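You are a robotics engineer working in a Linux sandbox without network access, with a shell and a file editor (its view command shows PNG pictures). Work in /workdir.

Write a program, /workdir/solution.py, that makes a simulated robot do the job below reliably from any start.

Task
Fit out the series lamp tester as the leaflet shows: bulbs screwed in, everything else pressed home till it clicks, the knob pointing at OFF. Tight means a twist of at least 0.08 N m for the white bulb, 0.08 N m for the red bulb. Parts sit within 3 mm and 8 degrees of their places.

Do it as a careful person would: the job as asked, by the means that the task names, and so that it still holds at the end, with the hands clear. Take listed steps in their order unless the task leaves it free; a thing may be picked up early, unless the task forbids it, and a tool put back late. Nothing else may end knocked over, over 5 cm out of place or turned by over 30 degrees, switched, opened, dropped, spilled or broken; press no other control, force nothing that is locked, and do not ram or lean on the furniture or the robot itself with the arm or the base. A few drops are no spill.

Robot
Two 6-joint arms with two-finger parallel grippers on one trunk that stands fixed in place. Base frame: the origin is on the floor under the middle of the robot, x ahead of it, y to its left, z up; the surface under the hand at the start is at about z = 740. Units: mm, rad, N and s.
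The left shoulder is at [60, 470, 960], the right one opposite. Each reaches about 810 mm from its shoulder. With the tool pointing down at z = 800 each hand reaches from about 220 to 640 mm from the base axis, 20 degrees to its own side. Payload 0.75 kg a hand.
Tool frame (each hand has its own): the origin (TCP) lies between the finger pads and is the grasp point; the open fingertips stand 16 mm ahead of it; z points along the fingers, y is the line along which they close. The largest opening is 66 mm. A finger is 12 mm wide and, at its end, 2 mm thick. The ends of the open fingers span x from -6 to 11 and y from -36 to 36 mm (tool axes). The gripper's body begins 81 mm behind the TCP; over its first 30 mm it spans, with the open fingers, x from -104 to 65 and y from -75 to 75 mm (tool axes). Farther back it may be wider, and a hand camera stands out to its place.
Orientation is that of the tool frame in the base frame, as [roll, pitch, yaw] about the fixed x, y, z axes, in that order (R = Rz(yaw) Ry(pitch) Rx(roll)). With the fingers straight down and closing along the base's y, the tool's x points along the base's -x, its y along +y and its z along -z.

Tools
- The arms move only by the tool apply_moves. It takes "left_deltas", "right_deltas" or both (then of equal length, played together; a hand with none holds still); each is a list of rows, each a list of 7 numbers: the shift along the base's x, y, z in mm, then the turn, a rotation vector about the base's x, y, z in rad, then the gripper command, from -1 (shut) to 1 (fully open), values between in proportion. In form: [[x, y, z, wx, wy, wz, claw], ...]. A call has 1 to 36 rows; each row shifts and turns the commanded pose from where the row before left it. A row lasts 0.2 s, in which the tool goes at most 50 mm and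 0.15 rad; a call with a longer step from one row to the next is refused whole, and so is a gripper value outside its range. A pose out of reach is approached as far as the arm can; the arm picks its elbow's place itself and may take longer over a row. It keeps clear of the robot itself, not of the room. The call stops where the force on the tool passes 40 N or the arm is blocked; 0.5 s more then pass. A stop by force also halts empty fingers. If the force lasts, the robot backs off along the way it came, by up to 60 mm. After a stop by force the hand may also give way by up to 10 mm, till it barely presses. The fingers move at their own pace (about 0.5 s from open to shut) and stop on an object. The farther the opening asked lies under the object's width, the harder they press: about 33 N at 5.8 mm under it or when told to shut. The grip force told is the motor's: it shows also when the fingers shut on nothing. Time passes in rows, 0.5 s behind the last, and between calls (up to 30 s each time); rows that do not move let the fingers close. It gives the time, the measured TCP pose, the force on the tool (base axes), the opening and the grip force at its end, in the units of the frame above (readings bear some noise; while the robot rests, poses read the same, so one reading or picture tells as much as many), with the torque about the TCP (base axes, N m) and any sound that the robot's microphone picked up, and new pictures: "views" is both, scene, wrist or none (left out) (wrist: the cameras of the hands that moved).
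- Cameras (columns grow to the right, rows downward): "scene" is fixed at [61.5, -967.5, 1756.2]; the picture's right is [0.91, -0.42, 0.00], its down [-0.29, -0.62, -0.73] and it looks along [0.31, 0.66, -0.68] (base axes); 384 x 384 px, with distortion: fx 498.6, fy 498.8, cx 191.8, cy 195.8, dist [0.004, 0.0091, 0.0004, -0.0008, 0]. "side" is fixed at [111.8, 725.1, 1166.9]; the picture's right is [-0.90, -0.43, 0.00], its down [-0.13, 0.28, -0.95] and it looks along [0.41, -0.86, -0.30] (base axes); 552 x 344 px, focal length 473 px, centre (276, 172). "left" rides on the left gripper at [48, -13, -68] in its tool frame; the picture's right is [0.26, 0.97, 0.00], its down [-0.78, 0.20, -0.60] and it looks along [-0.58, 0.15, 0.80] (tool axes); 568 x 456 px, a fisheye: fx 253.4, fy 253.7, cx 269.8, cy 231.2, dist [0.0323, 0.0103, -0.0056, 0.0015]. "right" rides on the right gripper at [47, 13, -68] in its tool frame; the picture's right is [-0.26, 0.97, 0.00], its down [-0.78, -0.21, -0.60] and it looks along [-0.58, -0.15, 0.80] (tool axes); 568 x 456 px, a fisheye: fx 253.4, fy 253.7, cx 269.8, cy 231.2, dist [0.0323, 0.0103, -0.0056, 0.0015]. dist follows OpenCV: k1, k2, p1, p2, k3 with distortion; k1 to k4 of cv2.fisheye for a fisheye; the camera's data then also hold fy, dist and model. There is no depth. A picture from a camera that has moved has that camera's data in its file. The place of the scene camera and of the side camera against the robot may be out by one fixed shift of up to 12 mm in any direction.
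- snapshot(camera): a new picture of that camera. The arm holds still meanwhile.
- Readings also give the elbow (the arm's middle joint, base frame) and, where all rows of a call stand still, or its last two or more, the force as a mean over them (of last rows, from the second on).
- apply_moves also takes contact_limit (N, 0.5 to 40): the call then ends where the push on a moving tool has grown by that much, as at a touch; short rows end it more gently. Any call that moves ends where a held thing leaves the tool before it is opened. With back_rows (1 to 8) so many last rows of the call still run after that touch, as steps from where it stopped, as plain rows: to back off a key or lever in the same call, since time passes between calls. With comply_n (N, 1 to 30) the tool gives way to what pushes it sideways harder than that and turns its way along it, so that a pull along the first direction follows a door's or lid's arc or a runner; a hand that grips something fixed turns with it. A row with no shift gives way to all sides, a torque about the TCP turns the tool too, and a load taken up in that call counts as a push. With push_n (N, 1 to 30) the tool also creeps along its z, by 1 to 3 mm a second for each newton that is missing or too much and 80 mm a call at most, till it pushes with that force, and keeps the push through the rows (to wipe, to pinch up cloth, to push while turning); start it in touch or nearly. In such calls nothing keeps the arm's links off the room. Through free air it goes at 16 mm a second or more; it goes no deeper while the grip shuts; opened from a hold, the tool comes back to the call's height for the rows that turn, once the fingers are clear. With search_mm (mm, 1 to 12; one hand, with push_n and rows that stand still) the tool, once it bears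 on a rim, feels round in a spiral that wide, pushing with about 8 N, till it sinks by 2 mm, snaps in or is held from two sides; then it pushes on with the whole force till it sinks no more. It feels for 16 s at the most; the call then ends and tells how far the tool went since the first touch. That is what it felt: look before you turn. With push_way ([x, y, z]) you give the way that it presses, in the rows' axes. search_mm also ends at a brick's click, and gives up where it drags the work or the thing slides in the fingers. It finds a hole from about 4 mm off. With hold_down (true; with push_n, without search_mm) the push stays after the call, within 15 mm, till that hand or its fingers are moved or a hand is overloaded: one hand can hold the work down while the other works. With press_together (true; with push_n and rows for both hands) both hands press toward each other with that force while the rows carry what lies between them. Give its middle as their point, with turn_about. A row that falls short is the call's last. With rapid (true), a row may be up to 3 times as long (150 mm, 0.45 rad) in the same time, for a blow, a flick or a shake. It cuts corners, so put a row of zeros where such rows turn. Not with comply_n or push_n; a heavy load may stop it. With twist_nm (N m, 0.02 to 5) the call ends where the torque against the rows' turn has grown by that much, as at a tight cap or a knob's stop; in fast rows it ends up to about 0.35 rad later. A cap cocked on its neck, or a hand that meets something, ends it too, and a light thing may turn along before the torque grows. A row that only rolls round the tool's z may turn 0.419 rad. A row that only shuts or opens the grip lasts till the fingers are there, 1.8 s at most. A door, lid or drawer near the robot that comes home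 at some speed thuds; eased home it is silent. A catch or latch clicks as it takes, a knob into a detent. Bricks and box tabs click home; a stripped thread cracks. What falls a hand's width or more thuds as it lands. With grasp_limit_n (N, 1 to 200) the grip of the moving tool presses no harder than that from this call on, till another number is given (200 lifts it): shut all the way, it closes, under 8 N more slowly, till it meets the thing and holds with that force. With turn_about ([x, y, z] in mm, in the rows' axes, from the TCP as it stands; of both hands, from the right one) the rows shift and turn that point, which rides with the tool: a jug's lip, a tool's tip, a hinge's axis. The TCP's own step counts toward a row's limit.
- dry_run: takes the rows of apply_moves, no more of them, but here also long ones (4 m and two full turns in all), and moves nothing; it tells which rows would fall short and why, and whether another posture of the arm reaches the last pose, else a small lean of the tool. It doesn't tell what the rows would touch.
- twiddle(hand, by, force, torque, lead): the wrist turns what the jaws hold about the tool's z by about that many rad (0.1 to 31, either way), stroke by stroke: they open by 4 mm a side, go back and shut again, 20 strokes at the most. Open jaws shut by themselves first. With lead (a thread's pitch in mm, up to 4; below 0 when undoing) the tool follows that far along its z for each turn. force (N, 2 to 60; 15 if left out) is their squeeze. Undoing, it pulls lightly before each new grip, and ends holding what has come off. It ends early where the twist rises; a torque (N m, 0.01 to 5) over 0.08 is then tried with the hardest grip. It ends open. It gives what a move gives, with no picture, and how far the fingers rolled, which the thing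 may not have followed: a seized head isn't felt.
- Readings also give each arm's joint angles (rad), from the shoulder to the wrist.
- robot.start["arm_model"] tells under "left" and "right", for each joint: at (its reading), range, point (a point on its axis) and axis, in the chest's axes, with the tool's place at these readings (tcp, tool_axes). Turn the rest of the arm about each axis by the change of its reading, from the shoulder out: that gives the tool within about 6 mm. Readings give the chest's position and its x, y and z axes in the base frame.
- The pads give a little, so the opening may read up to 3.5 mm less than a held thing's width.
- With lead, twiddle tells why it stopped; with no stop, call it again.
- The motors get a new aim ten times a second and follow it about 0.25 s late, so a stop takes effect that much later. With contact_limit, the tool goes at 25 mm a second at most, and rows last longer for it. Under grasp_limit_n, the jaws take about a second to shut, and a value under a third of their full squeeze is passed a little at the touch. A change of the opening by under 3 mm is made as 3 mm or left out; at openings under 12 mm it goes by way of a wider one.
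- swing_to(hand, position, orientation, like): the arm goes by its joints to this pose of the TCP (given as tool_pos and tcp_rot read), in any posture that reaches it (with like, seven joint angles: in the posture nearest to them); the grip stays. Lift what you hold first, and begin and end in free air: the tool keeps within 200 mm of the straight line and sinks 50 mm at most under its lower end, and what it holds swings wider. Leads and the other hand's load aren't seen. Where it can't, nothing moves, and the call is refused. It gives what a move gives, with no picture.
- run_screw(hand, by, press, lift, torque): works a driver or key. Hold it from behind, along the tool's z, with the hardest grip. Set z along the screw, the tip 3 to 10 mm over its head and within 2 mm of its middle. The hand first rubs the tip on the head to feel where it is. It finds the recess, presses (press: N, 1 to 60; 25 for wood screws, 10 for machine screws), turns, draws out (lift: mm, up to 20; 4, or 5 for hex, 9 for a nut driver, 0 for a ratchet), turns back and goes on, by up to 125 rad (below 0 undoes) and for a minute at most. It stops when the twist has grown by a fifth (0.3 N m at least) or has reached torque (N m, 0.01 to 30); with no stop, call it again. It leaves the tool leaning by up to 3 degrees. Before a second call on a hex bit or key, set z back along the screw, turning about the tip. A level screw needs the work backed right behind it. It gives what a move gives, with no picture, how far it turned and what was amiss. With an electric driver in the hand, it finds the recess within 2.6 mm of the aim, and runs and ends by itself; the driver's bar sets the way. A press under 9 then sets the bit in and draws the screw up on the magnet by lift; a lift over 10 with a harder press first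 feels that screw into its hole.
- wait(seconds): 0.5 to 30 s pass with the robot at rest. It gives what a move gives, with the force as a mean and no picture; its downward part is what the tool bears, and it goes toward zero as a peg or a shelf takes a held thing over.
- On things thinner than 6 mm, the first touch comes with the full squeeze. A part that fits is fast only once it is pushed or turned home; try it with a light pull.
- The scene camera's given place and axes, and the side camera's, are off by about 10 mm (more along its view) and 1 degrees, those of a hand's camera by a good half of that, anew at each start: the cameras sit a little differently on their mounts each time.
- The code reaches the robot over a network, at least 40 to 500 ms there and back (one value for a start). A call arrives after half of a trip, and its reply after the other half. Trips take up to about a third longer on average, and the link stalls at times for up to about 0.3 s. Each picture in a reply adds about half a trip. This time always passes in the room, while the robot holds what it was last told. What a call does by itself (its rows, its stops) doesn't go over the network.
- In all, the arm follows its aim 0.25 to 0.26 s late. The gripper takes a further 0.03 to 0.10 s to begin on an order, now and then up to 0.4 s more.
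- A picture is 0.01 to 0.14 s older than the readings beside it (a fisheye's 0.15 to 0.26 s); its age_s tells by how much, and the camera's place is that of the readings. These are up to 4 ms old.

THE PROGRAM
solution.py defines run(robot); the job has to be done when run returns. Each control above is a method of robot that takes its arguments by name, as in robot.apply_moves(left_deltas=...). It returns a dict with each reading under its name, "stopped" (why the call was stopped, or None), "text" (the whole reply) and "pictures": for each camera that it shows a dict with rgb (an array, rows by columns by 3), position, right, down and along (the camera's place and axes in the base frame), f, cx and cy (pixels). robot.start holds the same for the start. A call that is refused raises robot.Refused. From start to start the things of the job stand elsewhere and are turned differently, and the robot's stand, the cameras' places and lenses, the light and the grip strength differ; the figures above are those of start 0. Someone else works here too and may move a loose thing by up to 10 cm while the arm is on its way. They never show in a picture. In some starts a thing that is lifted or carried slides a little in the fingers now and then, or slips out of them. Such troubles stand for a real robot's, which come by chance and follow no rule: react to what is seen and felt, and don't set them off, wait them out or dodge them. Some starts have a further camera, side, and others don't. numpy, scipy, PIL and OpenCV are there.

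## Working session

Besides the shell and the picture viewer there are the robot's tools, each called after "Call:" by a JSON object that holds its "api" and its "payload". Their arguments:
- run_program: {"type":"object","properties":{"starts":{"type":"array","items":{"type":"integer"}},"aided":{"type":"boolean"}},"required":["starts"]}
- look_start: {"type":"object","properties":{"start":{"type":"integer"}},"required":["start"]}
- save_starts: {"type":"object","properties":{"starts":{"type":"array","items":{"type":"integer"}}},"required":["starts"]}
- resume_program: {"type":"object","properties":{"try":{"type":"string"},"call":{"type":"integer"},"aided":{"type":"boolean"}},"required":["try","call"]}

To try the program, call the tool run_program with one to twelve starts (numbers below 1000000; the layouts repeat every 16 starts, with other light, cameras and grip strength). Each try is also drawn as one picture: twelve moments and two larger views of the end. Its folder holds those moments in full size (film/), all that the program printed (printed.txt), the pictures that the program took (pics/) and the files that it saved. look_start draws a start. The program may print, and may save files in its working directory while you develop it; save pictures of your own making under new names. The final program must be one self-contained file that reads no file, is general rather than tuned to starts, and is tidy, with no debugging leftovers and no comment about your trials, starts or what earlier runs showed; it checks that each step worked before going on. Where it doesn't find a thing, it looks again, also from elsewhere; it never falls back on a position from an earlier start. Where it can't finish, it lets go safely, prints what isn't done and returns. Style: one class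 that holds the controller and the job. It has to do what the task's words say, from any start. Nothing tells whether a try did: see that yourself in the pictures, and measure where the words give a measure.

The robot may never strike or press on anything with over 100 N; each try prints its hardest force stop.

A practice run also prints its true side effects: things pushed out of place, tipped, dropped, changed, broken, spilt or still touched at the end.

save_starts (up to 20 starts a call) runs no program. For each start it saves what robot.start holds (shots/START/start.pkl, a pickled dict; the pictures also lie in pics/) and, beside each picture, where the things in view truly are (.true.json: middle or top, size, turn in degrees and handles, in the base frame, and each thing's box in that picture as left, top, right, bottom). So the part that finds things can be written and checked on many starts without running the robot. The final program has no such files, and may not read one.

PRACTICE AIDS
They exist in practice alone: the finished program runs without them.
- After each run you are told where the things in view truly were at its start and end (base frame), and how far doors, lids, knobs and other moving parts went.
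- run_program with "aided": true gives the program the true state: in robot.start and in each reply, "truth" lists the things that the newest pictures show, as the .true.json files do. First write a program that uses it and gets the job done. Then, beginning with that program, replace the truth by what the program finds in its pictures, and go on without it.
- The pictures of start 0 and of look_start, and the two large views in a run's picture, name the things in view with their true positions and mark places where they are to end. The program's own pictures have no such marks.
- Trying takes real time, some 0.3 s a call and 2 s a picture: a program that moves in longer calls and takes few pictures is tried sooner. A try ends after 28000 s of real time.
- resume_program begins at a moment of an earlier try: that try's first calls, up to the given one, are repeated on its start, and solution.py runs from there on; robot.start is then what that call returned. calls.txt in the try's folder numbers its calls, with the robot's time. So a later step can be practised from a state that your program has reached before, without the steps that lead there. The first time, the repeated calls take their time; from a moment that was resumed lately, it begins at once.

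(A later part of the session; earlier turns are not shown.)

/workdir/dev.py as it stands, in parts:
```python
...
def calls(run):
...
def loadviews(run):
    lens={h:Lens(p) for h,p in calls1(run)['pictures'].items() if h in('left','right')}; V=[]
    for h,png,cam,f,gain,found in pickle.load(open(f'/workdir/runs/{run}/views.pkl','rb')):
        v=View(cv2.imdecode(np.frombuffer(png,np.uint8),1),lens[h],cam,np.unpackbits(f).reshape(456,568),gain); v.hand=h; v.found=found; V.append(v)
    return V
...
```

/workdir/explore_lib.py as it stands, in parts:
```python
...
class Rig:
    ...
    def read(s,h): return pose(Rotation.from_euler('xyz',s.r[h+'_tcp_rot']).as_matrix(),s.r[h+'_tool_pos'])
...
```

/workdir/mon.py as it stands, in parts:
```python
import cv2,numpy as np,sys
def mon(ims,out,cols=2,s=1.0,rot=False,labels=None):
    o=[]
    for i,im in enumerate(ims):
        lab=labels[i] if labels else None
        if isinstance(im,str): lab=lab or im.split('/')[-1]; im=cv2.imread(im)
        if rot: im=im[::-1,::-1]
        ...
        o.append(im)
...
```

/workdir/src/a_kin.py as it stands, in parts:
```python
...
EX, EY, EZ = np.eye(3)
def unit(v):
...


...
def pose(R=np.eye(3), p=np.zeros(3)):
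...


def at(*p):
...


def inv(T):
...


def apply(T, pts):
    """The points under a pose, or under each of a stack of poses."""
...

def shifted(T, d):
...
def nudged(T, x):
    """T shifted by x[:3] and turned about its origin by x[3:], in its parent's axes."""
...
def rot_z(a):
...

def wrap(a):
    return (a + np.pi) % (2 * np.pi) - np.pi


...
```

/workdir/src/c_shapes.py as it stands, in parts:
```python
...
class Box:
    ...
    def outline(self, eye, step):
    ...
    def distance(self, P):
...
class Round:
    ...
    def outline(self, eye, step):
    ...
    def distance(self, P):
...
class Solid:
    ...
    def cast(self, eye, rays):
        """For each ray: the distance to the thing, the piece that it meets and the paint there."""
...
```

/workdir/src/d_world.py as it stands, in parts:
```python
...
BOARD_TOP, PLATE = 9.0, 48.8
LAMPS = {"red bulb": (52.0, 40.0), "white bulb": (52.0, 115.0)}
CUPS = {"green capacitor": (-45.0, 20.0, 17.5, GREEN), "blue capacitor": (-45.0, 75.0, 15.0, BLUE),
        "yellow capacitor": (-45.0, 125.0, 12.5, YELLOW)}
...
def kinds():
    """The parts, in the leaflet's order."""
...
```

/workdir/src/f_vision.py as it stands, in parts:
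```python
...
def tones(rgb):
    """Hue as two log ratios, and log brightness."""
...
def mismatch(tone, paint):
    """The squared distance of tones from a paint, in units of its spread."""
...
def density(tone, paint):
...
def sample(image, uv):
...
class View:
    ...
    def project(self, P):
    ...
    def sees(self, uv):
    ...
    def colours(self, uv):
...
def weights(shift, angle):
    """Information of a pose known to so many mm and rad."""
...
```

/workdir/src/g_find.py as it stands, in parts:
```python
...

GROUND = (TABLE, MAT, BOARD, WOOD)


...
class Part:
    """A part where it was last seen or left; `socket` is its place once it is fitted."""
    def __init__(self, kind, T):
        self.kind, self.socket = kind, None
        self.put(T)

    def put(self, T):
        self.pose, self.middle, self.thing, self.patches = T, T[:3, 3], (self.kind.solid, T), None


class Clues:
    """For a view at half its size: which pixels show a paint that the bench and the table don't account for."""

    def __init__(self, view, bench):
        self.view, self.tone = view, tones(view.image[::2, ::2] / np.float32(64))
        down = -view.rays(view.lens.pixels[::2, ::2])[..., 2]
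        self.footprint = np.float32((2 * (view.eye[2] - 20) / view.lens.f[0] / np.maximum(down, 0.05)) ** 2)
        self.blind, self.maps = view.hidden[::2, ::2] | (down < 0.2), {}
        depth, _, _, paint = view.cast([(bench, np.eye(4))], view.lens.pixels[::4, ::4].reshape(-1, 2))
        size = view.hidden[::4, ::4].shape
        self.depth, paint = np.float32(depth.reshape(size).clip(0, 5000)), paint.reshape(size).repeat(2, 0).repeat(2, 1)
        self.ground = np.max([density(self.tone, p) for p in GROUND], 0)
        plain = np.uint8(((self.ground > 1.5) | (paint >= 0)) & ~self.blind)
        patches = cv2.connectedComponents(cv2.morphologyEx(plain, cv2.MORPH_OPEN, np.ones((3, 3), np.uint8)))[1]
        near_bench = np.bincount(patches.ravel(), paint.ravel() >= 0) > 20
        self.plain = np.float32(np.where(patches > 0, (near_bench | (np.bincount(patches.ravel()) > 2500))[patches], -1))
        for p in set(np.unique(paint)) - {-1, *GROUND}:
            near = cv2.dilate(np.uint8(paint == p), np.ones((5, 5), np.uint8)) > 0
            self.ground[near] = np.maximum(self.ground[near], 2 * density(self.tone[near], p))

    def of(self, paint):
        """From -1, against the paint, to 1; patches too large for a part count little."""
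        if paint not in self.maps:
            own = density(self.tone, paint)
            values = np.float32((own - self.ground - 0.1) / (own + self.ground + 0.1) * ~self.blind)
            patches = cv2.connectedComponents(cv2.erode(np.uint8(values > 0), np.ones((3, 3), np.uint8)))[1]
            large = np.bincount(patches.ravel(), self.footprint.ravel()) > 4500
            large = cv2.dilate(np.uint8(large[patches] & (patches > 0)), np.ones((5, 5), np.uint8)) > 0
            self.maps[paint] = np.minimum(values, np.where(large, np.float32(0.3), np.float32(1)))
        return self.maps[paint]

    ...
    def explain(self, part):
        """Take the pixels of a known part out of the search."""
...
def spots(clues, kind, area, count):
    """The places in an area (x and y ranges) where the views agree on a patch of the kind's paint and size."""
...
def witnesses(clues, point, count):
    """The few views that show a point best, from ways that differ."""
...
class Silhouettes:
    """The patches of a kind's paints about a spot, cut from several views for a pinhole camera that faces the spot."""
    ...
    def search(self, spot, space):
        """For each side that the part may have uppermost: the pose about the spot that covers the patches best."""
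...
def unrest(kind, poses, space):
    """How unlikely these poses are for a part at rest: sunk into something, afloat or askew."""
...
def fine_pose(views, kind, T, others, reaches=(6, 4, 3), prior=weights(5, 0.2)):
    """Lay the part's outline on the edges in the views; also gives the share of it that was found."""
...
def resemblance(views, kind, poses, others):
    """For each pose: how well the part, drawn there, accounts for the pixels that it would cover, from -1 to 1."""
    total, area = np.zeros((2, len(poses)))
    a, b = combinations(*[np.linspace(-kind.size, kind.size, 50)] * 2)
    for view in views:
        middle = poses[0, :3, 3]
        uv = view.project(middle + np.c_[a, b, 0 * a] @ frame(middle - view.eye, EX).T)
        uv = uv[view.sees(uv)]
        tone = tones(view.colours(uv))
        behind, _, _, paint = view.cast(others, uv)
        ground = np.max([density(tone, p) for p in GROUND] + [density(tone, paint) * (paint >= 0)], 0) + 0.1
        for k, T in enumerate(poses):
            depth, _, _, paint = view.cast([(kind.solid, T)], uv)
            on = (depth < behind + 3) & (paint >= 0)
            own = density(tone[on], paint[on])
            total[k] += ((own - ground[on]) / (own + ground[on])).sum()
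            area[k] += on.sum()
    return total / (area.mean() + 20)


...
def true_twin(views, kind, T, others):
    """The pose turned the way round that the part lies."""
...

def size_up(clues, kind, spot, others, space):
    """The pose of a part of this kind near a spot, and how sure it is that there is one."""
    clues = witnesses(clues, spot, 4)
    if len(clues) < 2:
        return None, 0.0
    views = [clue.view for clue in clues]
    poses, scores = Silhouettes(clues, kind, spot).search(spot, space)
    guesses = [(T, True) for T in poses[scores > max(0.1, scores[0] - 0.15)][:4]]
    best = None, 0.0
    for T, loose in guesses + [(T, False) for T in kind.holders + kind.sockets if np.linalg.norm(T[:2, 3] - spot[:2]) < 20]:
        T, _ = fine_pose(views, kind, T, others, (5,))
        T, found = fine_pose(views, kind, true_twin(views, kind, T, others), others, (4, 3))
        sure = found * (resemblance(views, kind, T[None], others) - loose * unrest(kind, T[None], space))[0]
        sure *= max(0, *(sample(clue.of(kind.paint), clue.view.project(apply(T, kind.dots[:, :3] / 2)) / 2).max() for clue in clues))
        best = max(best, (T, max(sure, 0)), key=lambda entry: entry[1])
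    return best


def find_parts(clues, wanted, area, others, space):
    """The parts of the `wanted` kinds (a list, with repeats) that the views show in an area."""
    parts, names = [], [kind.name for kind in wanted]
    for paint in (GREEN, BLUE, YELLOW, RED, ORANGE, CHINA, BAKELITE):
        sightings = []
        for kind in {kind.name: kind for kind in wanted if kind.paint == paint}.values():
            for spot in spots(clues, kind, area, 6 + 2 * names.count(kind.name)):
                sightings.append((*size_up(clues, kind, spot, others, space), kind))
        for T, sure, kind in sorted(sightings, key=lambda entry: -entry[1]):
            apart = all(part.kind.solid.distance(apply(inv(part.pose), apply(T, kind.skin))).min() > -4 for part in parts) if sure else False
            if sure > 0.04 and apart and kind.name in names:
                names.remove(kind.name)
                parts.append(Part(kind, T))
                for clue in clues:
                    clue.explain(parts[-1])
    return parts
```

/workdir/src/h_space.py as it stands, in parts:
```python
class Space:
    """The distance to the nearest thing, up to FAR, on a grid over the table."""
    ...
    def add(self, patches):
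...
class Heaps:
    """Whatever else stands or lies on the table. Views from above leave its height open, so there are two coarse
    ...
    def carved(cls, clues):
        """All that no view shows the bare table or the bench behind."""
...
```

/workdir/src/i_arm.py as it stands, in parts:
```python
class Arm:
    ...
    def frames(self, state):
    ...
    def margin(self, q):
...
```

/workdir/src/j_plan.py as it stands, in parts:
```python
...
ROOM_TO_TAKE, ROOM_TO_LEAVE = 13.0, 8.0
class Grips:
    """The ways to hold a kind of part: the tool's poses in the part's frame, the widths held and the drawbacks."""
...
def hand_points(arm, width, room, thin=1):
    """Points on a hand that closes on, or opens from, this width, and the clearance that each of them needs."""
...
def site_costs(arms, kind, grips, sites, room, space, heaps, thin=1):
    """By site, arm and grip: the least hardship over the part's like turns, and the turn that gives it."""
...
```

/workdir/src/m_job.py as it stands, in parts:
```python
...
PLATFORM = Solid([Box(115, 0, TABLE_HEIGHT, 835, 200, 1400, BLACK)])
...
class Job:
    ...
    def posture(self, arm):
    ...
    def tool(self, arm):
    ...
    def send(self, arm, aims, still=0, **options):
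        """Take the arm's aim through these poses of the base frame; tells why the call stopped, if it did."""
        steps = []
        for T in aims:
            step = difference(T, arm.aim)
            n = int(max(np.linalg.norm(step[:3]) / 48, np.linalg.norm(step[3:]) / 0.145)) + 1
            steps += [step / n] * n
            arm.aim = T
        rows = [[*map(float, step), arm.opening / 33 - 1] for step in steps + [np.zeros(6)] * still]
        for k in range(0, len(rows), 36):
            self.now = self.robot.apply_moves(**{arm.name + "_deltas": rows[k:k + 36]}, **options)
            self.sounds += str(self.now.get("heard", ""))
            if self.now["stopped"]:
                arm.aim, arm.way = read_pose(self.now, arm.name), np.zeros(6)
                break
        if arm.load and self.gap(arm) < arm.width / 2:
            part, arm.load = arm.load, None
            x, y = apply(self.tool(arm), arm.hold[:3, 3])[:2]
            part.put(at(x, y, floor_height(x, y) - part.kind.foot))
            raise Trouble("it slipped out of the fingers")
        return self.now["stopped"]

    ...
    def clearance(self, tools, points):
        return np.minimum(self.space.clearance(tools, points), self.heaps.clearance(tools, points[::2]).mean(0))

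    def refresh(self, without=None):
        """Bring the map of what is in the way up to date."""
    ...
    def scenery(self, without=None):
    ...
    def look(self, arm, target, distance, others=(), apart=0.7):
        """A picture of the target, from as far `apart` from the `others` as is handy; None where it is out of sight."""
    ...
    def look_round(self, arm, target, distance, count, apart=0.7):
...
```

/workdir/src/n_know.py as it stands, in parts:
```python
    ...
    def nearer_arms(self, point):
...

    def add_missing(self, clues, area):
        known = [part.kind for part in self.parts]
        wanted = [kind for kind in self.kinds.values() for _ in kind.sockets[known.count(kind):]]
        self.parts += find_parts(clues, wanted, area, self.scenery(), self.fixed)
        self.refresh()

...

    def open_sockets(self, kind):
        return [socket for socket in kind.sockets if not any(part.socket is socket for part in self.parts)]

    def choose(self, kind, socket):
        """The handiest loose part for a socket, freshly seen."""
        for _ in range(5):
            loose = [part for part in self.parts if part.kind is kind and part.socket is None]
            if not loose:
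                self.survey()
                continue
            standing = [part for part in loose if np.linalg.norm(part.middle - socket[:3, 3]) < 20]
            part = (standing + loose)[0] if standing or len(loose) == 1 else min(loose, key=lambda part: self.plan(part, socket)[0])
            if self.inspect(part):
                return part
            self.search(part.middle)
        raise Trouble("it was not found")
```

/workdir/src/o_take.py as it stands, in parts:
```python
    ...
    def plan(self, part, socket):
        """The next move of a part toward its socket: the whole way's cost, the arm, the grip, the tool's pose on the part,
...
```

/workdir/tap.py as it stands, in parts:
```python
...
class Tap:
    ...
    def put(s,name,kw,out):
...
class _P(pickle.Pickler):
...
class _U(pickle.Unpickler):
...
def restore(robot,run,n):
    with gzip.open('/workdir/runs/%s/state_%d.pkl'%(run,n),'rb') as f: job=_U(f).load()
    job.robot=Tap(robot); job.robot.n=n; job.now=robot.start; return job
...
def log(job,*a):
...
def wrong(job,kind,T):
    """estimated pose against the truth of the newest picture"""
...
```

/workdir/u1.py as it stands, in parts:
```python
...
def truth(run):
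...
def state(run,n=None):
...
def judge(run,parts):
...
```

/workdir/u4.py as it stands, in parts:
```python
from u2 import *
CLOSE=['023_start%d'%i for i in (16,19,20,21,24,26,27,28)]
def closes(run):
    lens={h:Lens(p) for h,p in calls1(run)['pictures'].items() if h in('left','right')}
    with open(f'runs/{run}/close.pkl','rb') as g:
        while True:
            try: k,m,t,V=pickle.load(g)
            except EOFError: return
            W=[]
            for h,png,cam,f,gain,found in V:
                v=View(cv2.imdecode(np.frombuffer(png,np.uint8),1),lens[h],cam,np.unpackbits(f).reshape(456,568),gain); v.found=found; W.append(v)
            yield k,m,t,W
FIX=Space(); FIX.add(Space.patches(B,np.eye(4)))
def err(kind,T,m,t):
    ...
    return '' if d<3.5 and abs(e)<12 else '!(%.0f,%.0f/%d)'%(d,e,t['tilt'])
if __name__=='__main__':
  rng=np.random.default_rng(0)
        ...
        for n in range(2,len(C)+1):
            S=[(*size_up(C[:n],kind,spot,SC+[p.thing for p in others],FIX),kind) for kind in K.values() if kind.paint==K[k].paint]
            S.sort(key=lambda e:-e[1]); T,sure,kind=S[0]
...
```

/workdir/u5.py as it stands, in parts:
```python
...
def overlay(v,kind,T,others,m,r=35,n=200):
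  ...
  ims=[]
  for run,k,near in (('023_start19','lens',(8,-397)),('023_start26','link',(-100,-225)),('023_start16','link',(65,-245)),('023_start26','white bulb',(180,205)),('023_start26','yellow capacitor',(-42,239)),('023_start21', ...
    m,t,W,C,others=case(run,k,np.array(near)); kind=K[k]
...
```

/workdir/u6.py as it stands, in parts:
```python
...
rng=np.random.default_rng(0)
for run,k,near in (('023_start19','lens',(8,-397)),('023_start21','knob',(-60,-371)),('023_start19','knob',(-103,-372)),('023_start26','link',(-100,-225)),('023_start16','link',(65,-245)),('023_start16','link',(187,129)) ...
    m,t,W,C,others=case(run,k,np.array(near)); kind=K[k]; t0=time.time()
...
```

```bash
cd /workdir; cat > ed.py <<'E'
def sub(f,a,b,n=1):
    f='/workdir/'+(f if '.' in f else __import__('glob').glob('/workdir/src/%s_*.py'%f)[0][9:])
    s=open(f).read(); assert s.count(a)>=1,(f,a); assert n!=1 or s.count(a)==1,('many',f,a); open(f,'w').write(s.replace(a,b))
def between(f,a,b,new):
    """replace from the start of a up to (not including) b; b=None: to the end"""
    f='/workdir/'+(f if '.' in f else __import__('glob').glob('/workdir/src/%s_*.py'%f)[0][9:])
    s=open(f).read(); assert s.count(a)==1,(f,a,s.count(a)); i=s.index(a); j=len(s) if b is None else s.index(b,i+1); open(f,'w').write(s[:i]+new+s[j:])
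E
python3 - <<'E'
from ed import *
sub('g','''GROUND = (TABLE, MAT, BOARD, WOOD)
''','''def backdrop(tone, behind):
    """How well tones suit what lies behind them: a paint of the bench, or the table (below 0)."""
    bare = np.maximum(density(tone, TABLE), density(tone, MAT))
    return np.where(behind < 0, bare, np.max([density(tone, BOARD), density(tone, WOOD), density(tone, behind)], 0))
''')
between('g','''        self.ground = np.max([density(self.tone, p) for p in GROUND], 0)''','''    def of(self, paint):''','''        self.ground = np.zeros(paint.shape, np.float32)
        for p in np.unique(paint):
            near = cv2.dilate(np.uint8(paint == p), np.ones((5, 5), np.uint8)) > 0
            self.ground[near] = np.maximum(self.ground[near], (1 + (p >= 0)) * backdrop(self.tone[near], p))
        plain = np.uint8(((self.ground > 1.5) | (backdrop(self.tone, BOARD) > 1.5) | (paint >= 0)) & ~self.blind)
        patches = cv2.connectedComponents(cv2.morphologyEx(plain, cv2.MORPH_OPEN, np.ones((3, 3), np.uint8)))[1]
        near_bench = np.bincount(patches.ravel(), paint.ravel() >= 0) > 20
        self.plain = np.float32(np.where(patches > 0, (near_bench | (np.bincount(patches.ravel()) > 2500))[patches], -1))

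''')
sub('g','''        ground = np.max([density(tone, p) for p in GROUND] + [density(tone, paint) * (paint >= 0)], 0) + 0.1
''','''        ground = backdrop(tone, paint) + 0.1
''')
between('g','def size_up(','def find_parts(','''def size_up(clues, kind, spot, others, space, shakes=0):
    """The pose of a part of this kind near a spot, and how sure it is that there is one.

    The best guess is shaken so many times, to see whether it settles in a better place."""
    clues = witnesses(clues, spot, 4)
    if len(clues) < 2:
        return None, 0.0
    views, random = [clue.view for clue in clues], np.random.default_rng(2)

    def settled(T, reaches, loose=True):
        T, _ = fine_pose(views, kind, T, others, reaches, weights(5, 0.4))
        T, found = fine_pose(views, kind, true_twin(views, kind, T, others), others, (4, 3))
        like = (resemblance(views, kind, T[None], others) - loose * unrest(kind, T[None], space))[0]
        small = max(sample(clue.of(kind.paint), clue.view.project(apply(T, kind.dots[:, :3] / 2)) / 2).max() for clue in clues)
        return T, 2 * found ** 2 * np.sqrt(max(like, 0) * max(small, 0))

    poses, scores = Silhouettes(clues, kind, spot).search(spot, space)
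    tries = [(None, 0.0)] + [settled(T, (5,)) for T in poses[scores > max(0.05, scores[0] - 0.15)][:4]]
    tries += [settled(T, (5,), False) for T in kind.holders + kind.sockets if np.linalg.norm(T[:2, 3] - spot[:2]) < 20]
    for _ in range(shakes if len(tries) > 1 else 0):
        T, sure = max(tries, key=last)
        if sure > 0:
            tries.append(settled(nudged(T, np.r_[0, 0, 0, random.normal(size=3) * 5 / kind.size]), (8, 5)))
    return max(tries, key=last)


''')
sub('a','''def wrap(a):
    return (a + np.pi) % (2 * np.pi) - np.pi
''','''def last(entry):
    return entry[-1]
''')
E
grep -n "wrap(\|GROUND\|\blast\b" src/*.py | cut -c1-140; sed -i 's/FIX),kind) for kind/FIX,8),kind) for kind/' u4.py;  (python3 u4.py 0 > /tmp/o0 2>&1 & python3 u4.py 1 > /tmp/o1 2>&1; wait; cat /tmp/o0 /tmp/o1 | grep -v ^023)
```

```text
src/a_kin.py:109:def last(entry):
src/a_kin.py:148:        """How far a joint's aim is ahead of it when it has last moved that way: by its sag and by its friction."""
src/g_find.py:17:    """A part where it was last seen or left; `socket` is its place once it is fitted."""
src/g_find.py:228:        T, sure = max(tries, key=last)
src/g_find.py:231:    return max(tries, key=last)
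src/i_arm.py:23:        self.rough, self.state, self.doubt, self.last = base, np.zeros(24), np.diag(self.SPREAD ** 2), self.REST
src/i_arm.py:53:        travel = np.abs(reading - self.last).sum()
src/i_arm.py:55:        self.last = reading
src/j_plan.py:74:    Gives the arm and the grip of its first move, and the costs of the whole way by where that move ends: the goal comes la
src/m_job.py:76:        last, aims = self.brace(arm), []
src/m_job.py:78:            moving = np.abs(q - last) > 0.0012
src/m_job.py:79:            arm.way, last = np.where(moving, np.sign(q - last), arm.way), np.where(moving, q, last)
src/m_job.py:80:            aims.append(arm.chain.forward(last + arm.chain.lag(last, arm.way)))
src/p_fit.py:55:            last, force = force, min(force + max(wanted - felt, 1), wanted + 4)
src/p_fit.py:56:            stopped = self.bear(arm, [tool] * 2, point, [(last + force) / 2, force], still=3)
src/p_fit.py:209:        """Fill one socket; gives the last trouble where that fails."""
src/p_fit.py:210:        last = "it was moved to and fro"
src/p_fit.py:220:                last = str(trouble)
src/p_fit.py:222:        return last
    lens: 59 | fuse: 66 | link: 37 | link: 62 | fuse: 107 | knob: 55 | link: 47 | link: 6FALSE 5FALSE 6<knob>FALSE | blue c: 68 | green : 45 | yellow: 26 20 | white : 64 | red bu: 30 32
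    link: 32 | knob: 61 | lens: 73 | fuse: 102 | link: 84 | link: 59 | fuse: 97 | link: 4<knob>FALSE 4FALSE 5FALSE | yellow: 90 | blue c: 24 32 | white : 64 | red bu: 18 26 | green : 28!(1,-23/102) 31
    link: 52 | link: 14 27 39 | knob: 57 | link: 57 | fuse: 124 | lens: 88 | fuse: 105 | green : 77 | blue c: 45 | yellow: 47 | red bu: 58 | white : 80
    lens: 57 | link: 61 | knob: 38 | link: 60 | link: 54 | fuse: 102 | fuse: 143 | link: 5FALSE 4FALSE 4FALSE | red bu: 63 | blue c: 64 | white : 61 | yellow: 77 | green : 23 34
    lens: 85 | knob: 37 | link: 74 | fuse: 85 | link: 60 | link: 65 | fuse: 111 | link: 2FALSE 1FALSE 1FALSE | blue c: 85 | white : 89 | yellow: 60 | green : 23 20 | red bu: 47
    knob: 20!(8,-8/23) 36 | fuse: 64 | fuse: 92 | lens: 96 | link: 50 | link: 56 | link: 71 | green : 33 | white : 85 | yellow: 78 | red bu: 13 21 | blue c: 85
    fuse: 48 | fuse: 74 | knob: 53 | lens: 79 | link: 51 | link: 29 44 | link: 36 | link: 3FALSE 3FALSE 2FALSE | blue c: 62 | white : 2<fuse>!(14,-76/78) 36 | yellow: 12 20 | red bu: 46 | green : 79
    fuse: 64 | link: 65 | fuse: 73 | lens: 92 | knob: 49 | link: 64 | link: 68 | white : 96 | green : 36 | blue c: 53 | red bu: 20 22 | yellow: 72
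```

```bash
cd /workdir; sed -i 's/def last(entry):/def score_of(entry):/' src/a_kin.py; sed -i 's/key=last)/key=score_of)/' src/g_find.py; cat > u7.py <<'E'
from u5 import *
ims=[]; stats={}
for run in CLOSE:
    job=state(run)
    for k,m,t,W in closes(run):
        if t is None: continue
        others=[p for p in job.parts if np.linalg.norm(mid(p.kind,p.pose)-m)>18]; C=[Clues(v,B) for v in W]; kind=K[k]; oth=SC+[p.thing for p in others]
        T,sure=size_up(C,kind,m,oth,FIX,4)
        if err(kind,T,m,t): continue
        for v in W:
            uv=v.lens.pixels[::2,::2].reshape(-1,2); uv=uv[np.linalg.norm(uv-v.project(T[:3,3]),axis=1)<90]; uv=uv[v.sees(uv)]
            ok=np.ones(len(uv),bool); _,th,_,p0=v.cast([(kind.solid,T)]+oth,uv)
            for d in ((1.5,0),(-1.5,0),(0,1.5),(0,-1.5)):
                _,t2,_,p=v.cast([(kind.solid,T)]+oth,uv+d); ok&=(p==p0)&(t2==0)
            for p in np.unique(p0[ok]): stats.setdefault((k,p),[]).append(tones(v.colours(uv[ok&(p0==p)])))
        if (run[-2:],k) in (('19','green capacitor'),('21','red bulb'),('16','yellow capacitor'),('28','red bulb')):
            for c in C[:3]:
                im,uv=overlay(c.view,kind,T,oth,m,45); mp=cv2.remap(c.of(kind.paint),uv/2,None,cv2.INTER_LINEAR); ims+=[im,np.uint8(np.repeat((mp[...,None]+1)*127,3,2))]
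mon(ims,'v/a.png',6,1); pickle.dump(stats,open('/tmp/stats.pkl','wb'))
for (k,p),L in stats.items():
    X=np.concatenate(L); mm=mismatch(X,p); print(k,p,len(X),'mismatch q50,75,90,97',np.percentile(mm,[50,75,90,97]),'light',np.percentile(X[:,2],[2,50,98]))
E
python3 u7.py
```

```text
lens 12 4422 mismatch q50,75,90,97 [ 1.3   3.2   7.51 27.84] light [3.66 4.46 5.21]
fuse 1 46873 mismatch q50,75,90,97 [ 1.27  3.71 12.33 28.66] light [4.54 5.23 5.54]
fuse 14 3030 mismatch q50,75,90,97 [  1.74   5.03  31.89 107.95] light [4.01 4.49 5.35]
link 2 911 mismatch q50,75,90,97 [ 1.56  3.02  5.51 16.93] light [4.05 4.87 5.3 ]
link 5 35482 mismatch q50,75,90,97 [ 0.78  2.01  4.19 12.83] light [3.27 3.93 4.6 ]
knob 2 149 mismatch q50,75,90,97 [0.51 1.05 1.57 3.49] light [4.85 5.28 5.52]
knob 5 13965 mismatch q50,75,90,97 [ 1.17  3.17  6.91 17.67] light [3.21 3.9  4.62]
blue capacitor 17 19683 mismatch q50,75,90,97 [ 1.23  2.74  4.87 10.33] light [4.01 4.82 5.17]
blue capacitor 5 347 mismatch q50,75,90,97 [ 13.59  36.97  64.64 100.46] light [3.26 3.52 4.55]
green capacitor 5 822 mismatch q50,75,90,97 [  9.07  16.24  65.14 331.13] light [3.32 3.56 4.06]
green capacitor 16 23354 mismatch q50,75,90,97 [ 1.52  3.19  6.81 16.18] light [3.98 4.72 5.13]
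yellow capacitor 15 15874 mismatch q50,75,90,97 [ 1.39  2.78  6.02 20.23] light [3.87 4.81 5.23]
yellow capacitor 5 174 mismatch q50,75,90,97 [  48.59  355.41  946.07 1225.36] light [3.52 3.83 4.61]
white bulb 1 22824 mismatch q50,75,90,97 [ 1.11  2.47  6.43 15.45] light [4.79 5.32 5.78]
white bulb 2 3660 mismatch q50,75,90,97 [ 0.82  2.36  6.75 14.62] light [4.22 4.89 5.55]
red bulb 2 6030 mismatch q50,75,90,97 [ 1.41  3.81 11.89 25.35] light [4.24 4.82 5.42]
red bulb 11 21456 mismatch q50,75,90,97 [ 1.35  2.8   7.04 15.11] light [3.72 4.23 5.21]
```

View /workdir/v/a.png

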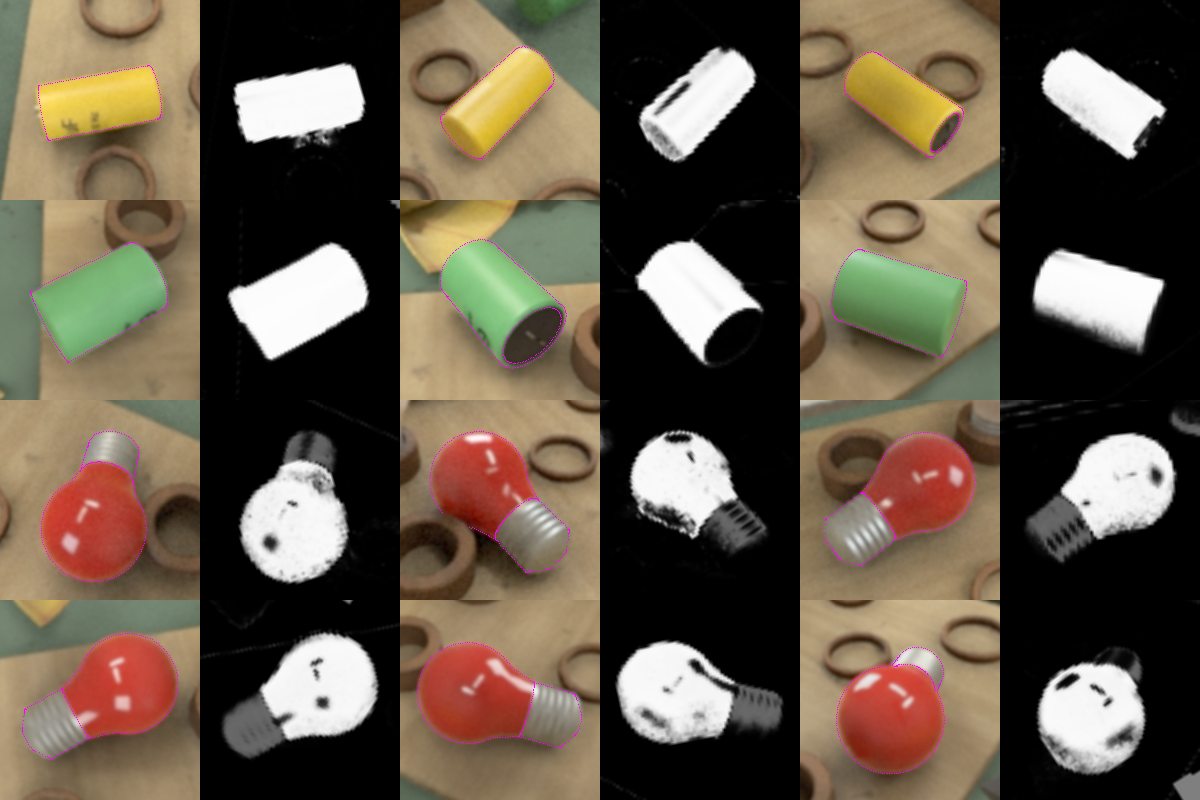

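```bash
cd /workdir; python3 - <<'E'
from ed import *
between('g','def find_parts(',None,'''def find_parts(clues, wanted, area, others, space):
    """The parts of the `wanted` kinds (a list, with repeats) that the views surely show in an area, and the doubtful ones."""
    parts, doubtful, wanted = [], [], list(wanted)
    for paint in (GREEN, BLUE, YELLOW, RED, ORANGE, CHINA, BAKELITE):
        sightings = []
        for kind in {kind.name: kind for kind in wanted if kind.paint == paint}.values():
            for rank, spot in enumerate(spots(clues, kind, area, 6 + 2 * wanted.count(kind))):
                T, sure = size_up(clues, kind, spot, others, space)
                sightings.append((Part(kind, at(*spot) if T is None else T), sure + 0.05 / (2 + rank)))
        for part, sure in sorted(sightings, key=score_of, reverse=True):
            if part.kind not in wanted or any(part.overlaps(other) for other in parts):
                continue
            if sure < 0.2:
                doubtful.append((part, sure))
                continue
            wanted.remove(part.kind)
            parts.append(part)
            for clue in clues:
                clue.explain(part)
    return parts, [part for part, _ in sorted(doubtful, key=score_of, reverse=True)]
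''')
sub('g','''        self.pose, self.middle, self.thing, self.patches = T, T[:3, 3], (self.kind.solid, T), None
''','''        self.pose, self.middle, self.thing, self.patches = T, T[:3, 3], (self.kind.solid, T), None

    def overlaps(self, other):
        return other.kind.solid.distance(apply(inv(other.pose) @ self.pose, self.kind.skin)).min() < -4
''')
E
cat > u8.py <<'E'
from u4 import *
import time
for run in (SURV+CLOSE)[int(sys.argv[1])::2]:
    t0=time.process_time(); C=[Clues(v,B) for v in loadviews(run)]
    wanted=[k for k in K.values() for _ in k.sockets]
    parts,doubt=find_parts(C,wanted,((-300,260),(-520,520)),SC,FIX); s=judge(run,parts); tr=truth(run); n=0; L=''; seen=[]
    names=[p.kind.name for p in parts]
    for p in doubt:
        if names.count(p.kind.name)<len(p.kind.sockets) and not any(p.overlaps(q) for q in parts+seen):
            d,k,c=min((np.linalg.norm(c-p.middle),k,tuple(c)) for k,c,t in tr); seen.append(p)
            if d<28 and K[k].paint==p.kind.paint and all(np.linalg.norm(mid(q.kind,q.pose)-c)>15 for q in parts): names.append(k); L+=' +%s'%k[:5]
            else: L+=' -%s'%p.kind.name[:5]
    print(run[-2:],re.sub(r'\[.*?\]','',s) if (re:=__import__('re')) else '','|',L,'| left',12-len(names),'%.0fs'%(time.process_time()-t0),flush=True)
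E
(python3 u8.py 0 > /tmp/o0 2>&1 & python3 u8.py 1 > /tmp/o1 2>&1; wait; cat /tmp/o0 /tmp/o1)
```

```text
t0 MISS yellow capacitor /90; lens off 3,175/0 |  +yello | left 0 17s
t2 MISS white bulb /78 |  +white | left 0 17s
t4 MISS red bulb /78; fuse off 9,-40/64 |  +red b | left 0 17s
t6  |  | left 0 17s
t8  |  | left 0 17s
10 MISS white bulb /78 |  +white | left 0 16s
12  |  | left 0 18s
14 fuse off 4,-23/38 |  | left 0 15s
16 lens off 2,177/0 |  | left 0 16s
20 fuse off 8,-46/64 |  | left 0 14s
24 knob off 2,145/25 |  | left 0 16s
27  |  | left 0 16s
t1 MISS red bulb /78 |  +red b | left 0 17s
t3 MISS knob /21; lens off 0,20/139; FALSE knob  |  | left 0 17s
t5 fuse off 8,-88/90 |  | left 0 17s
t7  |  | left 0 16s
t9  |  | left 0 18s
11  |  | left 0 18s
13 MISS red bulb /78 |  +red b | left 0 18s
15 MISS link /95 |  +link | left 0 18s
19 fuse off 7,-84/90; MISS link /90; MISS knob /21; lens off 2,-126/139; FALSE knob  |  +knob -link -link -link -link -link -link -link | left 0 16s
21  |  | left 0 15s
26  |  | left 0 16s
28 MISS red bulb /78 |  +red b | left 0 15s
```

```bash
cd /workdir; cat > u9.py <<'E'
from u4 import *
run='023_start27'; job=state(run); c=calls(run); prev=None
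for n,e in enumerate(c):
    for t in (e[2] or {}).get('truth') or []:
        if 'shirt' in t['name']:
            if prev is None: print({k:v for k,v in t.items() if k in('size','centre')})
            if prev is not None and np.linalg.norm(np.subtract(t['centre'],prev))>0.5: print(n,t['centre']); N=n
            prev=t['centre']
arm=job.right; tc=np.array([560,85,740])
for n in range(N-6,N+1):
    r=c[n][2]
    if c[n][0]=='apply_moves':
        job.now=r; T=job.tool(arm); P=apply(T,job.outline(arm)); print(n,T[:3,3],T[:3,2],'lowest beyond -400',P[P[:,1]<-400][:,2].min(initial=999),'most/least',job.heaps.clearance(T[None],job.outline(arm)).ravel(),r['right_contact_force'])
H=[(g<0).sum(2)*7 for g in (job.heaps.most,job.heaps.least)]
im=np.concatenate([cv2.applyColorMap(np.uint8(np.clip(h*1.5,0,255))[::-1,::-1],cv2.COLORMAP_JET) for h in H],0)
cv2.imwrite('v/a.png',np.concatenate([cv2.resize(im,None,fx=3,fy=3,interpolation=0),cv2.resize(c[0][2]['pictures']['scene']['rgb'][...,::-1],(600,600))],1))
E
python3 u9.py
```

```text
{'centre': [527.0, -412.0, 784.0]}
79 [527.0, -396.0, 780.0]
81 [526.0, -396.0, 780.0]
83 [531.0, -400.0, 778.0]
85 [529.0, -398.0, 778.0]
79 [  75.55 -379.26   98.09] [ 0.07  0.12 -0.99] lowest beyond -400 88.22224313380205 most/least [ 6.4  68.91] [-7.7, -2.8, 0.0]
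81 [  29.39 -335.09   77.29] [ 0.5  -0.29 -0.82] lowest beyond -400 197.49354060110767 most/least [40.77 57.52] [5.3, 3.0, -2.6]
83 [  80.65 -411.53   88.39] [-0.01  0.38 -0.92] lowest beyond -400 64.93153535375546 most/least [ 3.5  49.35] [-9.4, -1.5, -0.3]
85 [ -73.17 -329.3    97.27] [-0.32 -0.19 -0.93] lowest beyond -400 999.0 most/least [52.94 80.79] [6.2, 4.1, -1.9]
```

View /workdir/v/a.png

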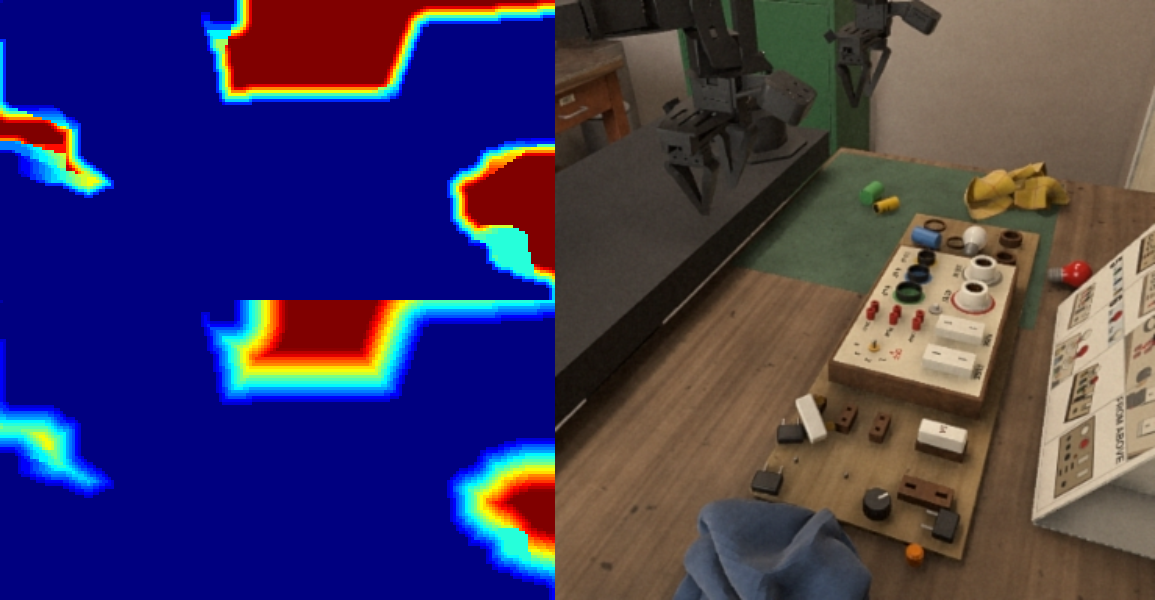

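```bash
cd /workdir; python3 - <<'E'
from ed import *
sub('m','''self.heaps.clearance(tools, points[::2]).mean(0))''','''[0.8, 0.2] @ self.heaps.clearance(tools, points[::2]))''')
between('n','    def add_missing(','    def open_sockets(','''    def missing(self):
        known = [part.kind for part in self.parts]
        return [kind for kind in self.kinds.values() for _ in kind.sockets[known.count(kind):]]

    def take_in(self, clues, area):
        """Add the missing parts that the views surely show; gives the doubtful sightings."""
        parts, doubtful = find_parts(clues, self.missing(), area, self.scenery(), self.fixed)
        self.parts += parts
        return doubtful

    def follow_up(self, doubtful):
        """Look closely at the likeliest doubtful sightings of parts that are still missing."""
        mirages = []
        for part in doubtful:
            if len(mirages) < 4 and part.kind in self.missing() and not any(part.overlaps(other) for other in self.parts + mirages):
                self.parts.append(part)
                if not self.inspect(part):
                    mirages.append(part)
        self.refresh()

    def survey(self):
        """Look over the whole table, each time from other places, for the loose parts and for what else is in the way."""
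        views, stray = [], 45 * min(self.surveys, 1) * rot_z(2.4 * self.surveys) @ EX
        for arm in sorted(self.arms, key=lambda arm: arm is not self.active):
            for x, y, count in ((-20, 60, 1 + (self.surveys > 0)), (-185, 100, 2), (-130, 320, 2), (90, 300, 2)):
                views += self.look_round(arm, stray + (x, y * arm.side, 20), 290, count)
        self.surveys += 1
        self.parts = [part for part in self.parts if part.socket is not None or part.inspected and self.shown(part, views)]
        clues = [self.clues(view) for view in views]
        doubtful = self.take_in(clues, ((-300, 260), (-520, 520)))
        self.heaps = Heaps.carved(clues)
        if self.missing():
            self.follow_up(doubtful)
            self.heaps = Heaps.carved([self.clues(view) for view in views])
        self.refresh()

    def shown(self, part, views):
        return resemblance(views, part.kind, part.pose[None], self.scenery(part))[0] > 0.1

    def search(self, place):
        """Look about a place for the parts that are missing."""
        self.refresh()
        views = self.look_round(self.nearer_arms(place)[0], place, 290, 3)
        self.follow_up(self.take_in([self.clues(view) for view in views], [(middle - 150, middle + 150) for middle in place[:2]]))

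    def inspect(self, part):
        """Look at a loose part from close by, and put right its pose and its kind; tells whether there is a part."""
        self.refresh()
        arm, views, clues = self.nearer_arms(part.middle)[0], [], []
        rivals = [kind for kind in self.kinds.values() if kind.paint == part.kind.paint and self.open_sockets(kind)]
        for least in (np.inf, 0.35, 0.2, 0.11):
            view = self.look(arm, part.middle, 170, views, 1.0) or self.look(arm, part.middle, 240, views, 1.0)
            if view is None:
                break
            views.append(view)
            clues.append(self.clues(view, part))
            if len(views) > 1:
                sightings = [(kind, *size_up(clues, kind, part.middle, self.scenery(part), self.fixed, 8)) for kind in rivals]
                kind, T, sure = max(sightings, key=score_of)
                log(self, "inspected", [(k.name, round(s, 2)) for k, _, s in sightings], wrong(self, kind, T))  #DBG
                if sure > least:
                    part.kind, part.inspected = kind, True
                    part.put(T)
                    return True
        self.parts.remove(part)
        return False

''')
sub('n','''            if self.inspect(part):
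                return part
            self.search(part.middle)
''','''            if not self.inspect(part):
                self.search(part.middle)
            elif part.kind is kind:
                return part
''')
sub('n','for _ in range(5):\n            loose','for _ in range(6):\n            loose')
sub('g','self.kind, self.socket = kind, None','self.kind, self.socket, self.inspected = kind, None, False')
E
cat > w1.py <<'E'
from u4 import *
def scenario(s):
    with gzip.open(f'v/scen{s}.pkl','rb') as f: job=_U(f).load()
    job.kinds=K; job.grips=G; job.bench=B; job.fixed=job.space=Space(FIX.grid); job.fixed.add(Space.patches(PLATFORM,job.left.frames(job.left.state)[0]))
    job.parts=[Part(K[n],T) for n,T in job.parts]
    return job
G={n:Grips(k) for n,k in K.items()}
from dev import _U,_P
if __name__=='__main__':
  for s in range(int(sys.argv[1]),16,2):
    run=SURV[s]; job=state(run); C=[Clues(v,B) for v in loadviews(run)]; parts=[]
    cl=list(closes('023_start%d'%(s+16))) if '023_start%d'%(s+16) in CLOSE else []
    for k,c,t in truth(run):
        kind=K[k]; best=(None,-1); CC=C
        for kk,m,tt,W in cl:
            if kk==k and np.linalg.norm(m-c)<6: CC=[Clues(v,B) for v in W]
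        for tr in range(4):
            T,sure=size_up(CC,kind,c+np.random.randn(3)*2*tr,SC+[p.thing for p in parts],FIX,10)
            if T is None: continue
            T=min(T@kind.twins,key=lambda T:round(abs(np.degrees(np.arccos(T[2,2]))-t['tilt'])/30))
            if sure+(not err(kind,T,c,t))>best[1]: best=T,sure+(not err(kind,T,c,t))
            if best[1]>1: break
        if best[1]<1: print(s,k,'bad',err(kind,best[0],c,t))
        parts.append(Part(kind,best[0]))
    for p in parts:
        for c in C: c.explain(p)
    job.heaps=Heaps.carved(C); job.parts=[(p.kind.name,p.pose) for p in parts]; job.kinds=job.grips=job.bench=job.fixed=job.space=None
    with gzip.open(f'v/scen{s}.pkl','wb',1) as f: _P(f).dump(job)
E
(python3 w1.py 0 > /tmp/o0 2>&1 & python3 w1.py 1 > /tmp/o1 2>&1; wait; cat /tmp/o0 /tmp/o1)
cat > w2.py <<'E'
from w1 import *
import time
for s in (range(int(sys.argv[1]),16,2) if len(sys.argv)<3 else map(int,sys.argv[2:])):
    job=scenario(s); o=[]; t0=time.process_time()
    for kind in K.values():
        for socket in kind.sockets:
            loose=[p for p in job.parts if p.kind is kind and p.socket is None]
            P=[(job.plan(p,socket),p) for p in loose]; (cost,arm,g,grip,sites),part=min(P,key=lambda e:e[0][0])
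            o.append('%s %.1f%s'%(kind.name[:4],cost,'' if sites and sites[0] is socket else '*')+('' if cost<5.5 else str(part.middle.round().astype(int)).replace(' ',',')))
            part.put(shifted(socket,-kind.thread*EZ)); part.socket=socket
    print(s,' '.join(o),'%.0fs'%(time.process_time()-t0),flush=True)
E
(python3 w2.py 0 > /tmp/o0 2>&1 & python3 w2.py 1 > /tmp/o1 2>&1; wait; cat /tmp/o0 /tmp/o1)
```

```text
2 knob bad !(3,-13/21)
0 lens 1.3 knob 1.2 link 1.1 link 1.4 link 1.8 fuse 1.2 fuse 2.2 gree 1.2 blue 1.3 yell 1.4 red  2.5* whit 1.3 11s
2 lens 4.0* knob 1.2 link 1.4 link 1.5 link 1.5 fuse 1.9 fuse 2.4* gree 1.4 blue 1.3 yell 1.4 red  2.4* whit 2.4 10s
4 lens 1.3 knob 1.2 link 1.3 link 1.4 link 2.8 fuse 3.1* fuse inf*[,146,-325,,,14] gree 1.3 blue 1.4 yell 1.4 red  1.6 whit 1.6 17s
6 lens 1.3 knob 1.2 link 1.4 link 1.6 link 1.7 fuse 4.1* fuse inf*[,140,-233,,,15] gree 1.5 blue 1.2 yell 1.4 red  1.2 whit inf*[,85,265,,32] 12s
8 lens 1.2 knob 1.3 link 1.6 link 1.9 link inf*[,124,-370,,,11] fuse 2.9* fuse 2.7 gree 1.2 blue 1.4 yell 1.4 red  2.8* whit 1.4 18s
10 lens 1.2 knob 1.2 link 1.1 link 1.1 link inf*[-146,-265,,,,7] fuse 2.7* fuse 3.1* gree 1.4 blue 1.3 yell 1.3 red  1.2 whit inf*[191,213,,22] 20s
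12 lens 2.5* knob 1.2 link 2.7* link 2.8* link inf*[,128,-374,,,,8] fuse 2.8* fuse 3.2* gree 1.3 blue 1.2 yell 1.3 red  1.2 whit 1.1 24s
14 lens 2.4* knob 1.2 link 2.5* link 2.5* link 2.5* fuse 2.8* fuse 1.9 gree 1.3 blue 1.2 yell 1.3 red  1.3 whit 1.3 22s
1 lens 1.4 knob 1.2 link 1.5 link 1.5 link inf*[,146,-249,,,,5] fuse 2.7* fuse 2.1 gree 1.3 blue 1.5 yell 1.3 red  2.5* whit 1.9 15s
3 lens 2.9* knob 1.2 link 1.7 link inf*[,,78,-332,,,15] link inf*[,142,-299,,,10] fuse 2.7* fuse 4.3* gree 1.3 blue 1.2 yell 1.4 red  2.3* whit 1.1 22s
5 lens 1.2 knob 1.4 link 1.4 link 2.3 link inf*[,,44,-258,,,15] fuse 1.6 fuse 1.6 gree 1.4 blue 1.5 yell 1.3 red  1.5 whit 1.1 11s
7 lens 1.5 knob 1.2 link 1.3 link 1.5 link 1.7 fuse 2.7* fuse 2.2 gree 1.5 blue 1.3 yell 1.4 red  1.2 whit 1.1 9s
9 lens 1.3 knob 1.2 link 1.3 link 1.5 link 2.2 fuse 4.1* fuse 1.8 gree 1.2 blue 1.5 yell 1.2 red  1.2 whit 1.4 9s
11 lens 2.9* knob 1.3 link 2.5* link inf*[,101,-331,,,15] link inf*[-113,-273,,,15] fuse 2.8* fuse 2.8* gree 1.3 blue 1.3 yell 1.3 red  3.3* whit 1.2 25s
13 lens 1.4 knob 1.2 link 1.7 link 1.7 link 1.7 fuse 3.1* fuse 2.6* gree 1.2 blue 1.3 yell 1.4 red  1.8 whit 1.1 13s
15 lens 1.2 knob 1.2 link 1.5 link 3.7 link inf*[,,,5,-260,,,15] fuse 1.8 fuse 4.0* gree 1.2 blue 1.2 yell 1.4 red  1.5 whit 1.1 19s
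```

```bash
cd /workdir; cat > w3.py <<'E'
from w1 import *
from u5 import overlay
CASES=[(4,146,-325),(6,140,-233),(6,85,265),(8,124,-370),(10,-146,-265),(10,191,213),(12,128,-374),(1,146,-249),(3,78,-332),(3,142,-299),(5,44,-258),(11,101,-331),(11,-113,-273),(15,5,-260)]
def setup(s,x,y):
    job=scenario(s); part=min(job.parts,key=lambda p:np.hypot(p.middle[0]-x,p.middle[1]-y))
    for kind in K.values():
        if kind is part.kind: break
        for p,so in zip([p for p in job.parts if p.kind is kind],kind.sockets): p.put(so); p.socket=so
    return job,part
if __name__=='__main__':
  ims=[]
  for s,x,y in CASES:
    job,part=setup(s,x,y); kind=part.kind; g=job.grips[kind.name]; job.refresh(part)
    V=loadviews(SURV[s]); v=min((v for v in V if v.sees(v.project(part.middle[None]))[0]),key=lambda v:np.linalg.norm((v.eye-part.middle)*[1,1,0.3]))
    a=np.linspace(70,-70,260); X,Y=np.meshgrid(a,a,indexing='ij'); uv=v.project(part.middle+np.stack([X,Y,0*X],-1)).astype(np.float32)
    im=(255*(np.clip(cv2.remap(np.float32(v.image/64),uv,None,cv2.INTER_CUBIC),0,255)/255)**0.7).astype(np.uint8)[...,::-1].copy()
    arm=job.nearer_arms(part.middle)[0]; d=unit((part.middle-apply(arm.frames(arm.state)[0],arm.chain.shoulder))[:2])
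    cv2.arrowedLine(im,(int(130+125*d[1]),int(130+125*d[0])),(int(130+90*d[1]),int(130+90*d[0])),(0,255,255),1); cv2.putText(im,str(s),(3,15),0,0.5,(255,255,255)); ims.append(im)
    (start,),_=site_costs(job.arms,kind,g,part.pose[None],ROOM_TO_TAKE,job.space,job.heaps); o=[]
    for room in (13,9,6):
        best=-99;
        for w in np.unique(g.widths):
            tools=(part.pose@kind.spins@g.poses[g.widths==w,None]).reshape(-1,4,4); tools=tools[np.abs(tools[:,2,1])<0.75]
            for arm in job.arms:
                t=tools[arm.margin(arm.posture(tools))>0]
                if len(t): best=max(best,job.space.clearance(t,*hand_points(arm,w,room)).max())
        o.append(best)
    print(s,kind.name,part.middle.round(),'up',part.pose[2,:3],'feasible',np.isfinite(start).sum(1),'best clear',np.array(o))
  mon(ims,'v/a.png',5,1)
E
python3 w3.py
```

```text
4 fuse [ 146. -325.   14.] up [0.01 0.9  0.44] feasible [0 8] best clear [4.37 4.58 5.02]
6 fuse [ 140. -233.   15.] up [-0.    0.77  0.63] feasible [ 0 16] best clear [3.89 3.89 3.89]
6 white bulb [ 85. 265.  32.] up [-0.29 -0.93  0.23] feasible [0 0] best clear [-0.35 -0.58 -0.59]
8 link [ 124. -370.   11.] up [ 0.86  0.01 -0.5 ] feasible [0 0] best clear [-99 -99 -99]
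10 link [-146. -265.    7.] up [ 1.    0.   -0.03] feasible [0 0] best clear [-3.29 -1.3  -0.03]
10 white bulb [191. 213.  22.] up [0.88 0.43 0.21] feasible [0 0] best clear [-1.97 -0.68  0.29]
12 link [ 128. -374.    8.] up [ 0.99  0.01 -0.17] feasible [0 0] best clear [-99 -99 -99]
1 link [ 146. -249.    5.] up [ 1.   -0.03 -0.08] feasible [0 0] best clear [-99 -99 -99]
3 link [  78. -332.   15.] up [ 1.    0.01 -0.04] feasible [0 0] best clear [-5.17 -5.   -3.3 ]
3 link [ 142. -299.   10.] up [ 0.95  0.3  -0.02] feasible [0 0] best clear [-99 -99 -99]
5 link [  44. -258.   15.] up [ 1.   -0.01 -0.01] feasible [0 0] best clear [-4.3 -4.3 -2.3]
11 link [ 101. -331.   15.] up [ 1.   -0.01 -0.05] feasible [0 0] best clear [-3.23 -3.51 -3.24]
11 link [-113. -273.   15.] up [ 1.    0.01 -0.03] feasible [0 0] best clear [-7.42 -7.21 -5.87]
15 link [   5. -260.   15.] up [ 0.99  0.03 -0.1 ] feasible [0 0] best clear [-3.44 -3.44 -2.81]
```

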